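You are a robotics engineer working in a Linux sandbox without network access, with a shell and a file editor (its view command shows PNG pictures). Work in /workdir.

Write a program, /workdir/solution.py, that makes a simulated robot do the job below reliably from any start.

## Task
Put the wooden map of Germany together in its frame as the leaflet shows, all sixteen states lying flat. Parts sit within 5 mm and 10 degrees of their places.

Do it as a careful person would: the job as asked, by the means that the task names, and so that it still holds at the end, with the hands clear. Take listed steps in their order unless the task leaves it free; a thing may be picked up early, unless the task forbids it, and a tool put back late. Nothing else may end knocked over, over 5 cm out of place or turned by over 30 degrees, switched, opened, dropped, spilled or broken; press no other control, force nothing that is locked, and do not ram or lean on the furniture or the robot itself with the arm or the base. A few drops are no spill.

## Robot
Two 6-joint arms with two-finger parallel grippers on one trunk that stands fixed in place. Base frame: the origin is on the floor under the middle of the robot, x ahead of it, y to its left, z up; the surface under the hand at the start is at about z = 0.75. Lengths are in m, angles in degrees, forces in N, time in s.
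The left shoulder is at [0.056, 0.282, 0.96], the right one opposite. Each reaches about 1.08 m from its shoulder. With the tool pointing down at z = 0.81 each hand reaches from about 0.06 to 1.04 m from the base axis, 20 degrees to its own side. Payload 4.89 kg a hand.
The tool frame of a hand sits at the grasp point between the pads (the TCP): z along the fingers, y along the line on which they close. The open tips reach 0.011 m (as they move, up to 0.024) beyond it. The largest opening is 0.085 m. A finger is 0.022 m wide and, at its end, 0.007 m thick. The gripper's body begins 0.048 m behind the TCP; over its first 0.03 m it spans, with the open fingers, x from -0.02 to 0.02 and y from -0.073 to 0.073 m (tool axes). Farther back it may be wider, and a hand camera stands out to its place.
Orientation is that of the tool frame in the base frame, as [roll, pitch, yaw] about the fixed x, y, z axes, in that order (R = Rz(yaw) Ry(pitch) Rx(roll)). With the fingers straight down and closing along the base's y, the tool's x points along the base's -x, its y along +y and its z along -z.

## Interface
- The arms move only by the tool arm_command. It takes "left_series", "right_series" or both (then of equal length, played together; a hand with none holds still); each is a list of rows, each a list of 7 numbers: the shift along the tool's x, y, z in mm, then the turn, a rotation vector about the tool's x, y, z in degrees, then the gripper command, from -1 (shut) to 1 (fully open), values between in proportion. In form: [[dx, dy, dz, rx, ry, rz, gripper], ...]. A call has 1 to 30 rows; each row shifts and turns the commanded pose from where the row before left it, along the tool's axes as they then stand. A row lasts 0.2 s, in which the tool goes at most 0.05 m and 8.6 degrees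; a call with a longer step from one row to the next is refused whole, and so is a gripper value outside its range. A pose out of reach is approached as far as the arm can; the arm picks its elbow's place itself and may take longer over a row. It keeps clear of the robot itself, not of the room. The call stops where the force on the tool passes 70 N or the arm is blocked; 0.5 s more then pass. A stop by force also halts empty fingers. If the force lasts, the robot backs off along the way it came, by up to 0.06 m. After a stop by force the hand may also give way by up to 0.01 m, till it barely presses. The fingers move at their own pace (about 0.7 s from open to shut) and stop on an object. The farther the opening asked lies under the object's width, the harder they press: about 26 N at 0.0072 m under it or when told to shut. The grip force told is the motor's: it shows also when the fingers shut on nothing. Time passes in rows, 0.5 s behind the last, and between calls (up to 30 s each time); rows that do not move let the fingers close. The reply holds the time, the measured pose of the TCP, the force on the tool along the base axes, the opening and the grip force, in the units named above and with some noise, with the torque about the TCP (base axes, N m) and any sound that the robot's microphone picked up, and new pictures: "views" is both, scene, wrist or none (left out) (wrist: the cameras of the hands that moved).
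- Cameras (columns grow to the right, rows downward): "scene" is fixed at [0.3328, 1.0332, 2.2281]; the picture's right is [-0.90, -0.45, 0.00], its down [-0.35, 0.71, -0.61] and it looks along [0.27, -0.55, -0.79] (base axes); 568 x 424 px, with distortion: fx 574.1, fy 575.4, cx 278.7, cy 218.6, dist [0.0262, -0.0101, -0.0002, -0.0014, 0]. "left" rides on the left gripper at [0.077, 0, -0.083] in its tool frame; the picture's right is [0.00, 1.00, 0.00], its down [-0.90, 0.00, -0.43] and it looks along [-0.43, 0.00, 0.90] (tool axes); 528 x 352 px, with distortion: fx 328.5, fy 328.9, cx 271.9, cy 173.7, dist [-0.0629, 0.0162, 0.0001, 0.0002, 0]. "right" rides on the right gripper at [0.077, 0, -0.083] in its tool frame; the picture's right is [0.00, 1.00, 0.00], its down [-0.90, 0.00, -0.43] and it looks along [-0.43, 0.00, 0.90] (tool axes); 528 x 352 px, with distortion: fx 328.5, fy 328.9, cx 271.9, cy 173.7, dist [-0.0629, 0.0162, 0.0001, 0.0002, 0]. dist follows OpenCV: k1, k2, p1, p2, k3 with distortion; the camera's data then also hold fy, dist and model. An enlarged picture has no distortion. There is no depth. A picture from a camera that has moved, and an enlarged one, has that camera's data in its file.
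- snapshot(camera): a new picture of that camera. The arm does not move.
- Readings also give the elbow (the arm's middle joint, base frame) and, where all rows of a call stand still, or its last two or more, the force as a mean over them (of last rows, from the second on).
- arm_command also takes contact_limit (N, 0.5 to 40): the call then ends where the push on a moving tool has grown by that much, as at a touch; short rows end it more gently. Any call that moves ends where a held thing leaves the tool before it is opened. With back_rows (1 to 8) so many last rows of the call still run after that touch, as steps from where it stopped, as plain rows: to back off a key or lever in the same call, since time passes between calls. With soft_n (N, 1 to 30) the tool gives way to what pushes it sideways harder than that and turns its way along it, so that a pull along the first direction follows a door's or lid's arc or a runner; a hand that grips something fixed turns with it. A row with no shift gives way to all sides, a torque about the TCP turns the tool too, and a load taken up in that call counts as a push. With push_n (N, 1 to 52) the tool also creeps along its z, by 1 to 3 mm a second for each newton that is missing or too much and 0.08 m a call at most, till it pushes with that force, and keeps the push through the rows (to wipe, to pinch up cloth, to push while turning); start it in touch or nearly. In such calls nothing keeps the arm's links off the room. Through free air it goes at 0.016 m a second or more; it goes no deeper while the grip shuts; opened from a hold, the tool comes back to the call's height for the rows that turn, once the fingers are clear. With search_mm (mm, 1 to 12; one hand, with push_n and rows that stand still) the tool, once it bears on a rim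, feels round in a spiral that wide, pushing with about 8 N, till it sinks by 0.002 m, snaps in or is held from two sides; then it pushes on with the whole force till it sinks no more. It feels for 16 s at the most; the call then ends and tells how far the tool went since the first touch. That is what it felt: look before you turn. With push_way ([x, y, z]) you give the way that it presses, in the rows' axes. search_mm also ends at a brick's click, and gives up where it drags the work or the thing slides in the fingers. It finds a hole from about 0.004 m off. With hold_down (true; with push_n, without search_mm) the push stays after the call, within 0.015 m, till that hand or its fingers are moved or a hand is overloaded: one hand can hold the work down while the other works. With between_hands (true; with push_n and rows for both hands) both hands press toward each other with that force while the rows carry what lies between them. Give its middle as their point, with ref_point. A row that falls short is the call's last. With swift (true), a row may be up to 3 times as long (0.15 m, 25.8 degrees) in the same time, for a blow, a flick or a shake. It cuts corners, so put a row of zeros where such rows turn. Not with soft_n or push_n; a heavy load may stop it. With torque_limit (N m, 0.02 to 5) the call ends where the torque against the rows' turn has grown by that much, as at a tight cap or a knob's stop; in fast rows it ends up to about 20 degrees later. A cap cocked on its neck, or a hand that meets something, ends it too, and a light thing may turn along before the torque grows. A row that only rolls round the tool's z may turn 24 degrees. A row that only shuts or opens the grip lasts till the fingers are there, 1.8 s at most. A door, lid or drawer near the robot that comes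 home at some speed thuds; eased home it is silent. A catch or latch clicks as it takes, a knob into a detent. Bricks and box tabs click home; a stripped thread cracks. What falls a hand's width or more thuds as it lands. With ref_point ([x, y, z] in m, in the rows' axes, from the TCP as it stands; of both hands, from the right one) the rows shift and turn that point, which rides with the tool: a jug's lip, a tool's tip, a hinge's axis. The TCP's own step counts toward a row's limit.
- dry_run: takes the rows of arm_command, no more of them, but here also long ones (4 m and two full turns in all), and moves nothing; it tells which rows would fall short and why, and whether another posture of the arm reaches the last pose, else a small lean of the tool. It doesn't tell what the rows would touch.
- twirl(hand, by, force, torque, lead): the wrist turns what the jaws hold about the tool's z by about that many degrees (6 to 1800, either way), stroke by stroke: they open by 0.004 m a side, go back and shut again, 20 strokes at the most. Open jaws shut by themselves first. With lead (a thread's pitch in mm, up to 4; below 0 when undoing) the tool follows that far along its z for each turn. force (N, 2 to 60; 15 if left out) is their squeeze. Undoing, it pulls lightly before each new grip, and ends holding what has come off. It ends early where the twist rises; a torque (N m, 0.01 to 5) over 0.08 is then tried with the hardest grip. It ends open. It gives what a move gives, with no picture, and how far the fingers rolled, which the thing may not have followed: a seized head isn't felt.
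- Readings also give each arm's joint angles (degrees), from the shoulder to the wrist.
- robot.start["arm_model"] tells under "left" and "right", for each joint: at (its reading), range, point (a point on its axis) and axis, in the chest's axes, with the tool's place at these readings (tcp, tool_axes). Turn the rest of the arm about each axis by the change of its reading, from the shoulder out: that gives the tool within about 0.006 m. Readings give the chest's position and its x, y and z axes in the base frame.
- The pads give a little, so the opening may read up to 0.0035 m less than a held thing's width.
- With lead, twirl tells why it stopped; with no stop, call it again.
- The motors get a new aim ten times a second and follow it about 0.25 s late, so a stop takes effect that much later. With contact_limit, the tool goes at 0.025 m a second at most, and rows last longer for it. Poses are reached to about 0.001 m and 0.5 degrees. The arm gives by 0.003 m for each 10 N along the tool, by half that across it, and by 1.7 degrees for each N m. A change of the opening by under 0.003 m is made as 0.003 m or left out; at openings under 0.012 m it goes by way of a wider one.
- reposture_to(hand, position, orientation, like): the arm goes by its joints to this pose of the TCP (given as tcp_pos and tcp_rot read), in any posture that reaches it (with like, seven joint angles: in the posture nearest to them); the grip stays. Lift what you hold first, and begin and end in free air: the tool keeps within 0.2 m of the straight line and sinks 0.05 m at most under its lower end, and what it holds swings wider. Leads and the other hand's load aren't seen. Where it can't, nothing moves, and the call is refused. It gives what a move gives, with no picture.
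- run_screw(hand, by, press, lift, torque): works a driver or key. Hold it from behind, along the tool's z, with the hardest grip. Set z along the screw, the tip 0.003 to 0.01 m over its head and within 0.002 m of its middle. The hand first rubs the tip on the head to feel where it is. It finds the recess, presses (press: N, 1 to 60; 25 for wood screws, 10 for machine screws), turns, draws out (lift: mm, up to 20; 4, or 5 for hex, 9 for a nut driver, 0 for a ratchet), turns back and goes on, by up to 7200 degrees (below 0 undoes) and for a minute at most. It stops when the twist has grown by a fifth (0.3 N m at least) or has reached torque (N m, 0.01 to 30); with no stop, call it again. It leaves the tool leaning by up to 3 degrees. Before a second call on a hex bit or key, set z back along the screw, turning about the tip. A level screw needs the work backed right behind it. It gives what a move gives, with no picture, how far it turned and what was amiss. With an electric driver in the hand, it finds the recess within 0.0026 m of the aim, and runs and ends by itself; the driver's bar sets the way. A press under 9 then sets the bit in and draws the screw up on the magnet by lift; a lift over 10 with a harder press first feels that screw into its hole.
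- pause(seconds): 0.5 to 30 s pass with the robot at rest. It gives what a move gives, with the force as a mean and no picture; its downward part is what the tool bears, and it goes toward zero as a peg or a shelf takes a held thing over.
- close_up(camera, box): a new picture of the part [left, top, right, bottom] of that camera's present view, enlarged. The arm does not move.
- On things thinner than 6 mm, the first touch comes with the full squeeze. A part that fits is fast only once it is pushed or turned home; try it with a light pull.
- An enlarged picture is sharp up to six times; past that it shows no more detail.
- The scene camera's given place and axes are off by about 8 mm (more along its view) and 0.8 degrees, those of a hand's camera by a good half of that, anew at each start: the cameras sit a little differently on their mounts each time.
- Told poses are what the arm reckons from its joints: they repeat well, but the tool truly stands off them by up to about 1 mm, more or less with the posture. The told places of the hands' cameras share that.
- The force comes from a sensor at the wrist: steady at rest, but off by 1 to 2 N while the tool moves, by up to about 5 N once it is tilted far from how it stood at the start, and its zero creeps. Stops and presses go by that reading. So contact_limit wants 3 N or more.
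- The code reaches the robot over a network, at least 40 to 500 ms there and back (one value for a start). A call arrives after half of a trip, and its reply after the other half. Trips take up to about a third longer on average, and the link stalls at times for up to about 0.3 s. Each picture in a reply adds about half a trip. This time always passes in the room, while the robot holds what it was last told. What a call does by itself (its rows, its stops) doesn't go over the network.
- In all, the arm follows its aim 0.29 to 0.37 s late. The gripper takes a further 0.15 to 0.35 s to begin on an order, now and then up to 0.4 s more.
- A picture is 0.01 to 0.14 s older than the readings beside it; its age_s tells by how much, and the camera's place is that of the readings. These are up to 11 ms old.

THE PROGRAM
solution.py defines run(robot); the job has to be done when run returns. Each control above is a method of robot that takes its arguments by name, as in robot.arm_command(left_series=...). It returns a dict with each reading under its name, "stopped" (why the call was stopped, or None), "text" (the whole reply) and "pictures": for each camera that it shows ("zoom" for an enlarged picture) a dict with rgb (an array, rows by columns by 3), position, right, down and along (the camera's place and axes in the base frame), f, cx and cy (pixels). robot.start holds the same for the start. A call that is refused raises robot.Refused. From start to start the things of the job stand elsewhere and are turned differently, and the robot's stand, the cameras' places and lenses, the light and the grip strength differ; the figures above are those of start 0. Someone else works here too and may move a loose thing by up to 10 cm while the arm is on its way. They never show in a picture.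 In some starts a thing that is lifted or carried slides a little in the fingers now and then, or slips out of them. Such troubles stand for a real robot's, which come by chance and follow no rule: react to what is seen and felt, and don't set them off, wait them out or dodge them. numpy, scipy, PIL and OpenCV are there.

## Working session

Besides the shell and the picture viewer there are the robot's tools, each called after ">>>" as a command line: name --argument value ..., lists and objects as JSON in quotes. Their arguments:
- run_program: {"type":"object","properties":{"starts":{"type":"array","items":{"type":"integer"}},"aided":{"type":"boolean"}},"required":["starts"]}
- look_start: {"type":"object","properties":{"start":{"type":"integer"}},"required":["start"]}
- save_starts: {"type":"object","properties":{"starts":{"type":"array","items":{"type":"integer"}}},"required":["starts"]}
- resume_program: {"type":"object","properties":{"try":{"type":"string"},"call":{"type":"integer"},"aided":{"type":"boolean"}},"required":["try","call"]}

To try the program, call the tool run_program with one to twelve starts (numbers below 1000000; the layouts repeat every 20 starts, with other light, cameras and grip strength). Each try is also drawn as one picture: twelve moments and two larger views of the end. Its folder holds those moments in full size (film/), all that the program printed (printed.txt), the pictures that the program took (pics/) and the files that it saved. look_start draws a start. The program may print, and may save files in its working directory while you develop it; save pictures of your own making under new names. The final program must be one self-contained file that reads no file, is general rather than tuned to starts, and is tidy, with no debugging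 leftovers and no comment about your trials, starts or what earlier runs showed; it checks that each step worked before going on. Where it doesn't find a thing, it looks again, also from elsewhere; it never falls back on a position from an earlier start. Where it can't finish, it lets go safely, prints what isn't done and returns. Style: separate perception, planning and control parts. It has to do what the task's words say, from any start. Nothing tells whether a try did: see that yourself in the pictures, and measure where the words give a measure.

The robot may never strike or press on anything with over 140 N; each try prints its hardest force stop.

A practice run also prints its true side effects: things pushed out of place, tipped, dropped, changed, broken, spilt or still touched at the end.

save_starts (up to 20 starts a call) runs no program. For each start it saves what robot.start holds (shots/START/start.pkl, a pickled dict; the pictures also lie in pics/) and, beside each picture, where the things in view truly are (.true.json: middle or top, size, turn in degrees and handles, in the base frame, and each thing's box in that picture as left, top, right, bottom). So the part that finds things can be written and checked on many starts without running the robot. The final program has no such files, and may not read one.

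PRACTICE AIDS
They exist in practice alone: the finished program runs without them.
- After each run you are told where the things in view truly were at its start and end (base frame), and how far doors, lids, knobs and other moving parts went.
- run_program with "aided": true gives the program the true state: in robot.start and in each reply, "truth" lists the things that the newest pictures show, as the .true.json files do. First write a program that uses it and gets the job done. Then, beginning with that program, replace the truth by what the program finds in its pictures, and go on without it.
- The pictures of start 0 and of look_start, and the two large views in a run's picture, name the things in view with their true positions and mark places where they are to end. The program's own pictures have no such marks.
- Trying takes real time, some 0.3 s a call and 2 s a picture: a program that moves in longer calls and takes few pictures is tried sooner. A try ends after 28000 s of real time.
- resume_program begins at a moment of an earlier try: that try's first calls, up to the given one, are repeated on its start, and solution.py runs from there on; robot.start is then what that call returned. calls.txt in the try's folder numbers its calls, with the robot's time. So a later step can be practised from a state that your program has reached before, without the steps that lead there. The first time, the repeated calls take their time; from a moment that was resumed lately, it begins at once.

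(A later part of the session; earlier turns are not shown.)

```bash
cd /workdir && cat parts/2_perception.py
```

```text
# ======================================================================================================
# Perception
# ======================================================================================================

def camera_pose(picture):
    """The camera's pose as the robot tells it."""
    axes = np.column_stack([picture["right"], picture["down"], picture["along"]])
    pose = pose_of(np.array(picture["position"]) * 1000)
    pose[:3, :3] = Rotation.from_matrix(axes).as_matrix()
    return pose


def finger_blocks(opening):
    """Boxes in the tool frame that enclose the fingers."""
    blocks = []
    for side in (-1, 1):
        for half_width, inner, outer, back, front in ((11.5, -0.5, 8, -15, 25.5), (12, 5, 15, -25, 15),
                                                      (15, -1, 26, -50, -8), (19, 10, 48, -50, -22)):
            blocks.append(box_corners((-half_width, half_width),
                                      (side * (opening / 2 + inner), side * (opening / 2 + outer)),
                                      (back, front)))
    return blocks


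def knob_block(bottom=PLATE_THICKNESS):
    ring = circle(KNOB_RADIUS + 0.3, 12)
    return np.vstack([at_height(ring, bottom), at_height(ring, PART_HEIGHT)])


class View:
    """An undistorted picture from a hand's camera, with the camera's calibrated pose."""

    def __init__(self, picture, correction, tool, opening):
        self.rgb = np.float32(picture["rgb"])
        self.told_pose = camera_pose(picture)
        self.pose = self.told_pose @ correction
        self.tool = tool
        self.focal = picture["f"]
        self.centre = np.array([picture["cx"], picture["cy"]]) - 0.5
        self.fingers = self.blank()
        for block in finger_blocks(opening):
            self.paint_hull(self.fingers, transform(tool, block))

    def blank(self):
        return np.zeros(self.rgb.shape[:2], np.uint8)

    def project(self, points):
        local = transform(inv(self.pose), points)
        return local[..., :2] / np.maximum(local[..., 2:], 1) * self.focal + self.centre

    def pixels_per_mm(self, point):
        return self.focal / max(transform(inv(self.pose), point)[2], 30)

    def faces(self, body):
        return transform(inv(self.pose), body.pose[:3, 3])[2] > body.shape.radius / 2

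    def paint_hull(self, mask, points):
        pixels = np.clip(self.project(points), -2e4, 2e4)
        cv2.fillConvexPoly(mask, cv2.convexHull(np.int32(np.round(pixels))), 1)

    def paint_plate(self, mask, shape, pose):
        for z in np.linspace(0, shape.top, 4):
            layer = self.blank()
            for polygon, value in [(shape.outline, 1)] + [(hole, 0) for hole in shape.holes]:
                pixels = np.clip(self.project(transform(pose, at_height(polygon, z))), -2e4, 2e4)
                cv2.fillPoly(layer, [np.int32(np.round(pixels))], value)
            mask |= layer

    def sample(self, pixels):
        """The colours at a two-dimensional array of pixel places."""
        return cv2.remap(self.rgb, np.float32(pixels), None, cv2.INTER_LINEAR, borderMode=cv2.BORDER_REPLICATE)

    def shows(self, pixels, covered, margin=0):
        """Which pixels lie in the picture and off the covered area."""
        size = np.array(covered.shape[::-1])
        inside = ((pixels >= margin) & (pixels <= size - 1 - margin)).all(axis=-1)
        whole = np.clip(np.round(pixels), 0, size - 1).astype(int)
        return inside & (covered[whole[..., 1], whole[..., 0]] == 0)


# ---- Fitting shapes to the edges in a picture ----------------------------------------------------------

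class Body:
    """A shape at a supposed pose, with how far that may be off along and about its axes (mm, degrees)."""

    def __init__(self, shape, pose, slack, parent=None, held=False, sunk=False):
        self.shape = shape
        self.supposed = pose       # relative to the parent, if there is one
        self.local = pose
        self.slack = np.array(slack, float)
        self.parent = parent
        self.held = held
        self.sunk = sunk           # lies in the frame, so that the foot of its wall is hidden
        self.swell = 0.0           # blur and glow move all edges in or out by a fraction of a pixel
        self.seen = 0              # the number of its edge dots in view
        self.support = 0.0         # the share of those that lie on an edge in the picture

    @property
    def pose(self):
        return self.parent.pose @ self.local if self.parent else self.local

    def agrees(self, support=0.6, seen=25):
        return self.seen >= seen and self.support >= support


def widened(mask, pixels):
    size = 2 * int(round(pixels)) + 1
    return cv2.dilate(mask, cv2.getStructuringElement(cv2.MORPH_ELLIPSE, (size, size)))


class Cover:
    """What hides what: the fingers hide all, a held part all else, knobs the plates, plates the lines."""

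    def __init__(self, view, bodies):
        held, knobs, plates = view.blank(), view.blank(), view.blank()
        for body in bodies:
            if body.shape is not FRAME and view.faces(body):
                view.paint_hull(knobs, transform(body.pose, knob_block()))
                view.paint_plate(held if body.held else plates, body.shape, body.pose)
        self.view = view
        self.of_knobs = widened(view.fingers, 3)
        self.of_plates = self.of_knobs | widened(knobs | held, 2)
        self.of_lines = self.of_plates | widened(plates, 4)

    def over(self, body, kind):
        if kind == LINE:
            return self.of_lines
        if kind == KNOB:
            return self.of_knobs
        if body.held:
            knob = self.view.blank()
            self.view.paint_hull(knob, transform(body.pose, knob_block()))
            return self.of_knobs | widened(knob, 2)
        return self.of_plates


class EdgeMatch:
    """A body's visible edge dots, each paired with the best edge in the picture across it."""

    def __init__(self, view, body, cover, reach):
        shape, pose = body.shape, body.pose
        pixels = view.project(transform(pose, shape.points))
        tangents = np.cross(shape.outward, (0, 0, 1))
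        along = view.project(transform(pose, shape.points + 0.1 * tangents)) - pixels
        along /= np.maximum(norm(along, axis=1), 1e-9)[:, None]
        across = np.c_[-along[:, 1], along[:, 0]]
        off_face = view.project(transform(pose, shape.points + 0.1 * shape.outward)) - pixels
        across *= np.sign((across * off_face).sum(axis=1))[:, None]
        wall_ends = shape.points + np.outer(shape.wall, (0, 0, 1))
        wall = ((view.project(transform(pose, wall_ends)) - pixels) * across).sum(axis=1)

        visible = np.zeros(len(pixels), bool)
        for kind in np.unique(shape.kind):
            chosen = shape.kind == kind
            visible[chosen] = view.shows(pixels[chosen], cover.over(body, kind), margin=4)
        visible &= (shape.kind != FOOT) | ((wall < -3) & (not body.sunk))
        self.body, self.view = body, view
        self.points, self.kind = shape.points[visible], shape.kind[visible]
        self.across, self.wall = across[visible], wall[visible]
        self.scale = view.pixels_per_mm(transform(pose, self.points.mean(axis=0))) if visible.any() else 1.0
        self.reach = max(1.5, reach * self.scale)
        self.targets, self.weights = pixels[visible], np.zeros(visible.sum())
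        if visible.any():
            self.search(along[visible])

    def search(self, along):
        """Moves each target to the likeliest edge: a dark line, or where the face's own colour ends."""
        extent = 2 * int(np.ceil(self.reach + 4))
        offsets = np.arange(-extent, extent + 1) / 2
        grid = self.targets[:, None] + offsets[None, :, None] * self.across[:, None]
        profiles = sum(self.view.sample(grid + side * along[:, None]) for side in (-1.2, 0, 1.2)) / 3
        smooth = ndimage.gaussian_filter1d(profiles, 1.5, axis=1)
        level = norm(smooth, axis=2).max(axis=1, keepdims=True) + 30
        slope = np.gradient(smooth, axis=1) * 2
        strength = norm(slope, axis=2) / level
        is_line = self.kind == LINE
        curve = np.gradient(slope[is_line].sum(axis=2), axis=1) * 2
        strength[is_line] = np.maximum(curve, 0) / level[is_line] / np.sqrt(3)

        face = smooth[:, :4].mean(axis=1, keepdims=True)
        unlike_face = norm(np.roll(smooth, 5, axis=1) - face, axis=2) / (norm(face, axis=2) + 30)
        first = np.where((self.kind == BRINK)[:, None], 0.15 + np.exp(-(unlike_face / 0.15) ** 2), 1)
        peaks = ((strength >= np.roll(strength, 1, axis=1)) & (strength > np.roll(strength, -1, axis=1))
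                 & (np.abs(offsets) <= self.reach) & (strength > 0.012))
        score = peaks * first * strength / (strength + 0.06) * np.exp(-0.7 * (offsets / self.reach) ** 2)

        rows, best = np.arange(len(score)), np.clip(score.argmax(axis=1), 1, len(offsets) - 2)
        before, peak, after = (strength[rows, best + k] for k in (-1, 0, 1))
        fraction = np.clip(0.5 * (before - after) / np.minimum(before - 2 * peak + after, -1e-9), -1, 1)
        self.targets = self.targets + (offsets[best] + fraction / 2)[:, None] * self.across
        self.weights = (score.max(axis=1) > 0) * (peak / (peak + 0.03)) ** 2
        self.weights *= np.where((self.wall > 0.2) & (self.wall < 2.5), 0.4, 1)
        self.weights *= np.where(self.kind == KNOB, 0.4, 1)

    def misses(self):
        """How far, in pixels, each edge in the picture lies outside its dot."""
        pixels = self.view.project(transform(self.body.pose, self.points))
        return ((self.targets - pixels) * self.across).sum(axis=1) - self.body.swell * (self.kind != LINE)

    def slopes(self, pose):
        """How far each dot moves across its edge per step along and about the axes of a pose."""
        points = transform(self.body.pose, self.points)
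        x, y, z = transform(inv(self.view.pose), points).T
        du, dv = self.across.T
        in_camera = np.c_[du, dv, -(du * x + dv * y) / z] * (self.view.focal / z)[:, None]
        pull = in_camera @ self.view.pose[:3, :3].T @ pose[:3, :3]
        return np.c_[pull, np.radians(np.cross(transform(inv(pose), points), pull))]

    def on_edge(self):
        return (self.weights > 0.03) & (np.abs(self.misses()) < max(0.8, 0.25 * self.scale))


def adjust(bodies, matches):
    """One robust Gauss-Newton step for the poses of all bodies."""
    edge_noise, swell_slack = 0.5, 0.25
    first = {id(body): 7 * index for index, body in enumerate(bodies)}
    normal, pull = np.zeros((7 * len(bodies),) * 2), np.zeros(7 * len(bodies))
    for body in bodies:
        own = first[id(body)] + np.arange(7)
        off = np.r_[step_of(inv(body.supposed) @ body.local), body.swell]
        slack = np.r_[body.slack, swell_slack]
        stiffness = 1 / (slack ** 2 + off ** 2 / 6)
        normal[own, own] += stiffness
        pull[own] -= stiffness * off
    for match in matches:
        body, misses = match.body, match.misses()
        columns = list(first[id(body)] + np.arange(7))
        slopes = np.c_[match.slopes(body.pose), match.kind != LINE]
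        if body.parent:
            columns += list(first[id(body.parent)] + np.arange(6))
            slopes = np.c_[slopes, match.slopes(body.parent.pose)]
        weights = match.weights / (1 + (misses / (match.reach / 3)) ** 2) ** 2 / edge_noise ** 2
        normal[np.ix_(columns, columns)] += slopes.T @ (slopes * weights[:, None])
        pull[columns] += slopes.T @ (weights * misses)
    steps = np.linalg.solve(normal, pull).reshape(-1, 7)
    for body, step in zip(bodies, steps):
        body.local = stepped(body.local, step[:6])
        body.swell += step[6]


def fit(views, bodies, reaches=(2.5, 1.5, 0.8, 0.4), others=()):
    """Moves the bodies onto the edges in the views, looking less far (mm) for edges in each round."""
    for reach in reaches:
        covers = [Cover(view, [*bodies, *others]) for view in views]
        matches = [EdgeMatch(cover.view, body, cover, reach) for cover in covers for body in bodies]
        for _ in range(4):
            adjust(bodies, matches)
    for body in bodies:
        on_edge = np.concatenate([match.on_edge() for match in matches if match.body is body])
        body.seen, body.support = len(on_edge), on_edge.sum() / max(len(on_edge), 1)


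# ---- Searching a picture for a shape -------------------------------------------------------------------

def colour_likeness(rgb, colour):
    """From 1 to 0: how well colours pass for a paint, under light of unknown strength and a slight cast."""
    ratio = np.log(rgb + 12) - np.log(colour + 12)
    brightness = ratio.mean(axis=-1)
    tint = norm(ratio - brightness[..., None], axis=-1)
    vividness = np.std(np.log(colour + 12))
    return np.exp(-(tint / (0.17 + 0.55 * vividness)) ** 2 - (brightness / 0.75) ** 2)


class Overhead:
    """A view redrawn as if seen from straight above, true to scale at one height."""
    DIRECTIONS = 8

    def __init__(self, view, low, high, z, cell):
        self.low, self.cell = low, cell
        xs, ys = (np.arange(a, b, cell / 2) - cell / 4 for a, b in zip(low, high))
        fine = np.stack(np.broadcast_arrays(xs[None, :len(xs) // 2 * 2], ys[:len(ys) // 2 * 2, None], z), -1)
        pixels = view.project(fine)
        rgb = view.sample(pixels)
        self.rgb = cv2.resize(rgb, None, fx=0.5, fy=0.5, interpolation=cv2.INTER_AREA)
        self.shown = view.shows(pixels[::2, ::2], widened(view.fingers, 3), margin=1)
        self.edges = self.edge_maps(rgb)

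    def edge_maps(self, fine_rgb):
        """For each direction of an edge's normal, from 0 to 1: how clearly such an edge passes by."""
        smooth = np.log(cv2.GaussianBlur(fine_rgb, (0, 0), 1.0) + 20)
        dx, dy = (cv2.Sobel(smooth, cv2.CV_32F, *order) / 4 for order in ((1, 0), (0, 1)))
        cosine, sine = (dx * dx - dy * dy).sum(axis=2), (2 * dx * dy).sum(axis=2)
        power = np.hypot(cosine, sine) + 1e-9
        strength = power / (power + 0.12 ** 2)
        maps = []
        for angle in 2 * np.pi * np.arange(self.DIRECTIONS) / self.DIRECTIONS:
            aligned = np.maximum((cosine * np.cos(angle) + sine * np.sin(angle)) / power, 0)
            spread = cv2.dilate(np.float32(strength * aligned ** 2), np.ones((3, 3), np.uint8))
            coarse = cv2.resize(spread, None, fx=0.5, fy=0.5, interpolation=cv2.INTER_AREA)
            maps.append(np.where(self.shown, coarse, 0.25))
        return np.float32(maps)

    def likeness(self, colour):
        return np.float32(np.where(self.shown, colour_likeness(self.rgb, np.array(colour, float)), 0.3))

    def mean_around(self, values, radius):
        size = 2 * int(radius / self.cell) + 1
        return cv2.blur(values * self.shown, (size, size))

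    def place_of(self, cells):
        rows, columns = np.divmod(cells, self.shown.shape[1])
        return self.low + np.c_[columns, rows] * self.cell

    def gather(self, maps, cells, offsets, layers=0):
        """For each cell, the mean of the maps at some offsets (mm) from it."""
        height, width = self.shown.shape
        columns, rows = np.round(offsets / self.cell).astype(int).T
        index = cells[:, None] + (layers * height * width + rows * width + columns)
        return maps.take(index, mode="wrap").mean(axis=1)

    def edge_score(self, cells, points, normals):
        angles = np.arctan2(normals[:, 1], normals[:, 0])
        layers = np.round(angles / np.pi * self.DIRECTIONS).astype(int) % self.DIRECTIONS
        return self.gather(self.edges, cells, points, layers)


class Search:
    """Finds likely poses of shapes that lie flat, in one view, on a surface at about a known height."""

    def __init__(self, view, surface, cell=1.5, distance=480):
        height, width = view.fingers.shape
        rays = np.c_[(box_corners((0, width), (0, height)) - view.centre) / view.focal, np.ones(4)]
        rays = rays @ view.pose[:3, :3].T
        eye = view.pose[:3, 3]
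        spread = rays[:, :2] * ((eye[2] - surface) / np.maximum(-rays[:, 2], 0.05))[:, None]
        spread = np.clip(spread, -distance, distance)
        low, high = eye[:2] + spread.min(axis=0) - 60, eye[:2] + spread.max(axis=0) + 60
        self.view, self.surface = view, surface
        self.plates = Overhead(view, low, high, surface + PLATE_THICKNESS, cell)
        self.knobs = Overhead(view, low, high, surface + PART_HEIGHT - 1, cell)

    def promising_cells(self, shape, paint):
        """Cells worth a closer look, and what the top of a knob at each of them counts."""
        plates, knobs = self.plates, self.knobs
        if shape is FRAME:
            promise = plates.mean_around(paint, 140)
            return np.flatnonzero(promise > 0.7 * promise.max()), 0
        top = knobs.likeness(shape.colour if shape.is_peg else KNOB_COLOUR)
        promising = knobs.mean_around(top, 4.5) > 0.15
        if not shape.is_small:
            promising &= plates.mean_around(paint, 16) > 0.25
        cells = np.flatnonzero(promising)
        knob_score = (knobs.edge_score(cells, *round_edge(KNOB_RADIUS, 16))
                      + knobs.gather(top, cells, circle(4.2, 8)))
        return cells, knob_score * (0.7 if shape.is_small else 0.15)

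    def poses(self, shape, allowed=None, count=3):
        """The likeliest poses, best first; allowed tells for an array of places which may be taken."""
        plates = self.plates
        paint = plates.likeness(shape.colour)
        cells, knob_score = self.promising_cells(shape, paint)
        knob_score = knob_score + np.zeros(len(cells))
        if allowed is not None:
            kept = allowed(plates.place_of(cells))
            cells, knob_score = cells[kept], knob_score[kept]
        if shape is not FRAME:
            kept = np.argsort(-knob_score)[:1200]
            cells, knob_score = cells[kept], knob_score[kept]
        if len(cells) == 0:
            return []
        dots = np.flatnonzero(shape.kind == BRINK)
        dots = dots[::max(1, len(dots) // (120 if shape is FRAME else 50))]
        turns = 1 if shape.is_peg else int(2 * np.pi * shape.radius / (1.8 * plates.cell))
        best, best_yaw = np.full(len(cells), -1.0), np.zeros(len(cells))
        for yaw in np.arange(turns) * 360 / turns:
            turn = flat_pose(yaw=yaw)[:2, :2].T
            points, normals = shape.points[dots, :2] @ turn, shape.outward[dots, :2] @ turn
            score = (plates.edge_score(cells, points, normals)
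                     + 0.6 * plates.gather(paint, cells, (points - 1.3 * plates.cell * normals)[::2])
                     - 0.3 * plates.gather(paint, cells, (points + 2.5 * plates.cell * normals)[::2]))
            best_yaw = np.where(score > best, yaw, best_yaw)
            best = np.maximum(score, best)
        best += knob_score

        places, found = plates.place_of(cells), []
        z = self.surface + PLATE_THICKNESS - shape.top
        while len(found) < count and best.max() > 0.55:
            top = best.argmax()
            found.append(flat_pose(*places[top], z, best_yaw[top]))
            best[norm(places - places[top], axis=1) < 5] = -1
        return found


def face_colour(view, body):
    """The colour that the view shows where the body's paint should be."""
    shape = body.shape
    if shape.is_peg:
        points = np.vstack([at_height(circle(4.8, 24), PART_HEIGHT), at_height(circle(7.6, 24), shape.top)])
    else:
        points = (shape.points - 2.0 * shape.outward)[shape.kind == BRINK]
    pixels = view.project(transform(body.pose, points))
    pixels = pixels[view.shows(pixels, view.fingers)]
    return np.median(view.sample(pixels[None])[0], axis=0) if len(pixels) else np.zeros(3)


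def knob_colour(view, body):
    pixels = view.project(transform(body.pose, at_height(circle(3.0, 12), PART_HEIGHT)))
    return np.median(view.sample(pixels[None])[0], axis=0)


def credibility(view, body):
    """From 0 to 1: how well the edges and colours in a view bear out a fitted part."""
    shape = body.shape
    colours = colour_likeness(face_colour(view, body), shape.colour)
    if shape.is_small and not shape.is_peg:
        colours = min(colours, colour_likeness(knob_colour(view, body), np.array(KNOB_COLOUR, float)))
    in_view = min(1.0, body.seen / ((0.25 if shape.is_peg else 0.45) * len(shape.points)))
    return body.support * in_view * min(1.0, colours / 0.35)


LYING_SLACK = (5, 5, 2.5, 0.5, 0.5, 6)


def find_part(search, shape, allowed):
    """The ways in which the part may lie in a searched view, each with its credibility, best first."""
    found = []
    for pose in search.poses(shape, allowed):
        body = Body(shape, pose, LYING_SLACK)
        fit([search.view], [body])
        belief = credibility(search.view, body)
        if belief > 0.85:
            return [(body, belief)]
        if belief > (0.5 if shape.is_small else 0.6):
            found.append((body, belief))
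    return sorted(found, key=lambda pair: -pair[1])


def find_frame(view, parts_in_frame=()):
    """The frame, wherever it lies in the view, or None."""
    search = Search(view, TABLE_HEIGHT + FRAME_SIZE[2] - PLATE_THICKNESS, cell=4.0)
    for pose in search.poses(FRAME):
        frame = Body(FRAME, pose, (8, 8, 8, 1, 1, 2))
        covering = [Body(PARTS[name], PARTS[name].home, np.ones(6), parent=frame) for name in parts_in_frame]
        fit([view], [frame], reaches=(9, 7, 5, 3, 2, 1, 0.5), others=covering)
        if frame.agrees(seen=250):
            return frame
    return None


def calibrate(sightings, frame_guess):
    """The correction to a camera's told pose, and the frame's pose, that explain views of the frame.

    Each sighting is the camera's told pose and the frame's pose as seen from the camera.
    """
    level = flat_pose(*frame_guess[:2, 3], TABLE_HEIGHT + FRAME_SIZE[2], yaw_of(frame_guess))
    arm_error = np.array([0.5, 0.5, 0.5, 0.12, 0.12, 0.12])
    slack = np.array([7, 7, 7, 1, 1, 1, 50, 50, 1.5, 0.1, 0.1, 10])

    def misses(x):
        correction, frame = stepped(np.eye(4), x[:6]), stepped(level, x[6:])
        each = [step_of(inv(told @ correction) @ frame @ inv(seen)) / arm_error for told, seen in sightings]
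        return np.concatenate([*each, x / slack])

    x = least_squares(misses, np.zeros(12), loss="soft_l1", f_scale=2).x
    return stepped(np.eye(4), x[:6]), stepped(level, x[6:])
```

```bash
cd /workdir && cat parts/3_planning.py parts/4_control.py
```

```text
# ======================================================================================================
# Planning
# ======================================================================================================

CARRY_HEIGHT = 46.0      # of a carried part's underside over the table: clear of the knobs of the others
LOOK_HEIGHT = 48.0       # of the hand over its grasp, while it looks at the part
TIP_CLEARANCE = 3.0      # between the fingertips and the plate
APPROACH_OPENING = 26.0
RELEASE_OPENING = 21.0
HEADINGS = range(-180, 180, 10)
TILTS = (0, -6, 6, -12, 12, -18, 18, -24, 24)


def downward(heading, tilt=0.0):
    """A tool that points down. At heading 0 its camera is on the robot's side; a tilt lifts the camera."""
    return flat_pose(yaw=heading) @ POINTING_DOWN @ pose_of(turn=(0, tilt, 0))


def heading_of(tool):
    return np.degrees(np.arctan2(-tool[0, 1], tool[1, 1]))


class Reach:
    """Which tool poses an arm can take, from the robot's own model of it."""
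    SPARE = 12.0         # the arm is never stretched closer than this to its full length
    TWIST = 168.0        # nor the last joint turned farther than this

    def __init__(self, start, side):
        model = start["arm_model"][side]
        chest = pose_of(np.array(start["chest position"]) * 1000)
        chest[:3, :3] = np.array(start["chest axes"]).T
        points = transform(chest, np.array(model["point"]) * 1000)
        tcp = transform(chest, np.array(model["tcp"]) * 1000)
        axes = np.array(model["axis"]) @ chest[:3, :3].T
        self.base = points[0]
        self.length = sum(norm(np.cross(points[b] - points[a], axes[1])) for a, b in ((1, 3), (3, 4)))
        self.wrist_link = norm(np.cross(points[5] - tcp, axes[6]))
        self.hand = norm(np.cross(points[5] - tcp, axes[5]))
        self.sideways = (tcp - self.base) @ axes[1]

    def posture(self, tool):
        """The arm's unused length, and the bearing in which it points."""
        wrist = tool[:3, 3] - self.hand * tool[:3, 2] - self.base
        bearing = np.arctan2(wrist[1], wrist[0]) - np.arcsin(np.clip(self.sideways / norm(wrist[:2]), -1, 1))
        across = np.array([-np.sin(bearing), np.cos(bearing), 0])
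        outward = np.cross(tool[:3, 2], across)
        span = norm(np.cross(wrist - self.wrist_link * outward / norm(outward), across))
        return self.length - span, np.degrees(bearing)

    def heading(self, tool):
        """The tool's heading, counted the way round that the last joint can turn."""
        bearing = self.posture(tool)[1]
        return bearing + wrap(heading_of(tool) - bearing)

    def strain(self, tool):
        """A cost that grows toward the arm's limits; infinite beyond them."""
        spare, bearing = self.posture(tool)
        twist = abs(wrap(heading_of(tool) - bearing))
        if spare < self.SPARE or twist > self.TWIST:
            return np.inf
        return (max(0.0, 45 - spare) / 15) ** 2 + (twist / 130) ** 4

    def within(self, tool):
        """The pose, drawn toward the arm's base as far as needed to be in reach."""
        inward = np.r_[(self.base - tool[:3, 3])[:2], 0]
        for _ in range(20):
            missing = self.SPARE - self.posture(tool)[0]
            if missing <= 0:
                break
            tool = shifted(tool, (missing + 0.5) * inward / norm(inward))
        return tool

    def line(self, start, goal):
        """Poses from one to another: straight, but for staying in reach and in the last joint's range."""
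        first, last = self.heading(start), self.heading(goal)
        upright = flat_pose(yaw=-first) @ start
        leaning = step_of(inv(upright) @ flat_pose(yaw=-last) @ goal)[3:]
        shift = goal[:3, 3] - start[:3, 3]
        count = int(max(norm(shift) / 40, (abs(last - first) + norm(leaning)) / 8)) + 1
        poses = []
        for share in np.arange(1, count) / count:
            pose = flat_pose(yaw=first + share * (last - first)) @ upright @ pose_of(turn=share * leaning)
            pose[:3, 3] = start[:3, 3] + share * shift
            poses.append(self.within(pose))
        return [*poses, goal]


def route(reach, start, goal, frame=None):
    """Poses from start to goal that climb first, sink last, and stay in front of the leaflet."""
    height = max(start[2, 3], goal[2, 3])
    ends = [reach.within(raised(pose, height - pose[2, 3])) for pose in (start, goal)]
    corners = [start, ends[0]]
    if frame is not None and norm((goal - start)[:2, 3]) > 100:
        for end in ends:
            behind = transform(inv(frame), end[:3, 3])[1] - (FRAME_SIZE[1] / 2 - 25)
            corners.append(shifted(end, -max(behind, 0) * frame[:3, 1]))
    corners += [ends[1], goal]
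    poses, last = [], start
    for index, corner in enumerate(corners[1:], start=2):
        if index == len(corners) or np.abs(step_of(inv(last) @ corner)).max() > 4:
            poses += reach.line(last, corner)
            last = corner
    return poses


def viewpoint(reach, camera_in_tool, target, distance, heading=0.0, tilt=0.0):
    """A tool pose from which the camera looks at a point, or as near to that as the arm reaches."""
    tool = downward(heading, tilt)
    return reach.within(shifted(tool, target - transform(tool @ camera_in_tool, (0, 0, distance))))


def grasp_of(heading, tilt):
    """The tool's pose in a part's coordinates, with the pads on the knob."""
    overlap, tool = 5.0, downward(heading, tilt)
    height = (PLATE_THICKNESS + TIP_CLEARANCE + overlap * np.cos(np.radians(tilt))
              + FINGER_HALF_WIDTH * abs(np.sin(np.radians(tilt))))
    return flat_pose(z=height) @ tool @ pose_of((0, 0, overlap - FINGER_TIP))


def crowding(tool, knobs, opening):
    """A cost for fingers that come close to the knobs of other parts; infinite where they would touch."""
    if len(knobs) == 0:
        return 0.0
    extent = (FINGER_HALF_WIDTH, opening / 2 + FINGER_THICKNESS + 3)
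    beside = np.abs(transform(inv(tool), knobs)[:, :2]) - extent
    clearance = norm(np.maximum(beside, 0), axis=1).min() - KNOB_RADIUS
    return np.inf if clearance < 1 else (max(0.0, 7 - clearance) / 3) ** 2


def overhang(tool, camera_in_tool, frame):
    """A cost for a camera that sticks out to the back of the table, where tall things stand."""
    hand, camera = transform(inv(frame), [tool[:3, 3], (tool @ camera_in_tool)[:3, 3]])[:, 1]
    beyond = camera - max(FRAME_SIZE[1] / 2, hand - 25)
    return np.inf if beyond > 25 else (max(0.0, beyond + 15) / 25) ** 2


def hidden_share(view, shape, grasp):
    """How much of a held part's outline the hand's camera would not see."""
    pixels = view.project(transform(view.tool @ inv(grasp), shape.points[shape.kind == BRINK]))
    return 1 - view.shows(pixels, view.fingers, margin=4).mean()


@dataclass
class Transfer:
    """A way for one hand to bring a part from where it lies to a place."""
    cost: float
    grasp: np.ndarray
    place: np.ndarray


def plan_transfer(reach, view, shape, lying, places, knobs, frame):
    """The best grasp that serves both where the part lies and at one of the places, or None."""
    camera_in_tool = inv(view.tool) @ view.pose

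    def cost_at(tool, opening):
        return (max(reach.strain(tool), reach.strain(raised(tool, LOOK_HEIGHT)))
                + crowding(tool, knobs, opening) + overhang(tool, camera_in_tool, frame))

    best = None
    for tilt, heading in product(TILTS, HEADINGS):
        grasp = grasp_of(heading, tilt)
        cost = (tilt / 10) ** 2 + 4 * hidden_share(view, shape, grasp)
        if best and cost >= best.cost:
            continue
        cost += cost_at(lying @ grasp, APPROACH_OPENING)
        for place in places:
            if cost < (best.cost if best else np.inf):
                total = cost + cost_at(place @ grasp, RELEASE_OPENING)
                if total < (best.cost if best else np.inf):
                    best = Transfer(total, grasp, place)
    return best


def fitting_place(shape, seated, yaw=0.0):
    """The part's place in the map that leaves the widest gaps to the rim and to its neighbours as they lie."""
    home = shape.home @ flat_pose(yaw=yaw)
    on_outline = shape.kind == BRINK
    points = transform(home, shape.points[on_outline])
    outward = shape.outward[on_outline] @ home[:3, :3].T
    narrowing = np.zeros(len(points))
    for name, pose in seated.items():
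        other = PARTS[name]
        if not other.is_peg:
            facing = depth_in(other.outline + other.home[:2, 3], (points + 2.5 * outward)[:, :2]) > 0
            moved = transform(pose @ inv(other.home), points) - points
            narrowing[facing] = -(moved * outward).sum(axis=1)[facing]
    turning = 0 if shape.is_peg else np.cross(points - home[:3, 3], outward)[:, 2] / shape.radius
    slopes = np.c_[outward[:, :2], turning + np.zeros(len(points))]

    def tightness(step):
        return np.logaddexp.reduce((narrowing + slopes @ step) / 0.12) * 0.12 + 0.1 * step @ step

    x, y, turn = minimize(tightness, np.zeros(3)).x
    return shifted(home @ flat_pose(yaw=np.degrees(turn / shape.radius)), (x, y, 0))


def stopovers(shape, clearings, towards, count=24):
    """Poses, nearest to a point first, at which a part lies wholly within flat areas that are known to be free.

    Each clearing is a shape and the pose at which there is room for it.
    """
    areas = [(transform(pose, at_height(other.outline, 0))[:, :2], pose[2, 3]) for other, pose in clearings]
    spots = [shifted(pose, (x, y, 0)) for _, pose in clearings for x, y in product((-20, 0, 20), repeat=2)]
    spots.sort(key=lambda spot: norm((spot[:3, 3] - towards)[:2]))
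    rim = at_height(grown(shape.outline, 3), 0)
    found = []
    for spot, yaw in product(spots, range(0, 360, 30)):
        pose = flat_pose(*spot[:3, 3], yaw)
        corners = transform(pose, rim)[:, :2]
        depths = [depth_in(area, corners) for area, z in areas if abs(z - pose[2, 3]) < 2]
        if np.max(depths, axis=0).min() > -1.5:
            found.append(pose)
        if len(found) == count:
            break
    return found


# ======================================================================================================
# Control
# ======================================================================================================

FULL_OPENING = 85.0
TOUCH_FORCE = 2.0


class Interrupted(Exception):
    """A move did not get where it was meant to."""


class Arm:
    """One arm with its gripper and camera."""

    def __init__(self, robot, side):
        self.robot, self.side = robot, side
        self.reach = Reach(robot.start, side)
        self.read(robot.start)
        self.aim = self.pose           # the commanded pose, which the rows of a call start from
        self.jaws = FULL_OPENING       # the commanded opening
        self.lens = robot.start["pictures"][side]
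        self.mount = inv(self.pose) @ camera_pose(self.lens)
        self.correction = np.eye(4)    # from the camera's told pose to its true one
        self.last_view = None

    def read(self, reply):
        self.pose = pose_of(np.array(reply[f"{self.side}_tcp_pos"]) * 1000)
        self.pose[:3, :3] = Rotation.from_euler("xyz", reply[f"{self.side}_tcp_rot"], degrees=True).as_matrix()
        self.force = np.array(reply[f"{self.side}_force"])
        self.opening = reply[f"{self.side}_opening"] * 1000

    @property
    def camera_in_tool(self):
        return self.mount @ self.correction

    @property
    def holds_knob(self):
        return self.jaws == 0 and abs(self.opening - 2 * KNOB_RADIUS) < 4.5

    def follow(self, poses, stride=45.0, rest=2, **options):
        """Takes the tool through the poses and lets it come to rest."""
        steps = []
        for start, goal in zip([self.aim, *poses], poses):
            whole = step_of(inv(start) @ goal)
            count = int(max(norm(whole[:3]) / stride, norm(whole[3:]) / 8.4)) + 1
            between = [stepped(start, whole * index / count) for index in range(count + 1)]
            steps += [step_of(inv(a) @ b) for a, b in zip(between, between[1:])]
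        grip = 2 * self.jaws / FULL_OPENING - 1
        rows = [[*map(float, step), grip] for step in steps + [np.zeros(6)] * rest]
        for first in range(0, len(rows), 30):
            reply = self.robot.arm_command(**{f"{self.side}_series": rows[first:first + 30]}, **options)
            self.read(reply)
            if reply["stopped"]:
                self.aim = self.pose
                raise Interrupted(reply["stopped"])
        self.aim = poses[-1] if poses else self.aim
        if norm((self.pose - self.aim)[:3, 3]) > 6:
            self.aim = self.pose
            raise Interrupted("the arm fell short")

    def travel(self, goal, frame=None):
        self.follow(route(self.reach, self.aim, goal, frame))

    def rise(self, height):
        self.follow([self.reach.within(raised(self.aim, height))], stride=12)

    def set_jaws(self, opening):
        if opening != self.jaws:
            self.jaws = opening
            self.follow([], rest=3)

    def nudge(self, goal, stride=8.0):
        """A short move that makes up for how far the tool stands off its aim."""
        self.follow([goal @ inv(self.pose) @ self.aim], stride)

    def miss(self, goal, radius):
        """How far sideways the rim of a held part of this radius is from where it would be at the goal."""
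        turn = wrap(heading_of(self.pose) - heading_of(goal))
        return norm((self.pose - goal)[:2, 3]) + abs(np.radians(turn)) * radius

    def settle(self, goal, radius):
        for _ in range(5):
            if self.miss(goal, radius) < 0.2 and abs((self.pose - goal)[2, 3]) < 0.7:
                break
            self.nudge(goal)

    def feel_down(self, goal, beyond=2.0, step=1.0):
        """Sinks toward a pose until the tool bears on something; tells how far above the pose that was."""
        unloaded = self.force[2]
        for height in np.arange((self.pose - goal)[2, 3] - step, -beyond, -step):
            self.nudge(raised(goal, height))
            if self.force[2] - unloaded > TOUCH_FORCE:
                break
        return (self.pose - goal)[2, 3]

    def look(self, point=None, radius=0.0):
        """The camera's whole view, or the part of it round a point."""
        height, width = self.lens["rgb"].shape[:2]
        low, size = np.zeros(2), np.array([width, height], float)
        if point is not None:
            x, y, z = transform(inv(self.pose @ self.camera_in_tool), point)
            scale = self.lens["f"] / max(z, 30)
            middle = np.array([self.lens["cx"], self.lens["cy"]]) + scale * np.array([x, y])
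            part = size * np.clip(2 * radius * scale / height, 1 / 6, 1)
            low, size = np.clip(middle - part / 2, 0, size - part), part
        reply = self.robot.close_up(camera=self.side, box=[int(edge) for edge in (*low, *(low + size))])
        view = View(reply["pictures"]["zoom"], self.correction, self.pose, self.opening)
        if point is None:
            self.last_view = view
        return view
```

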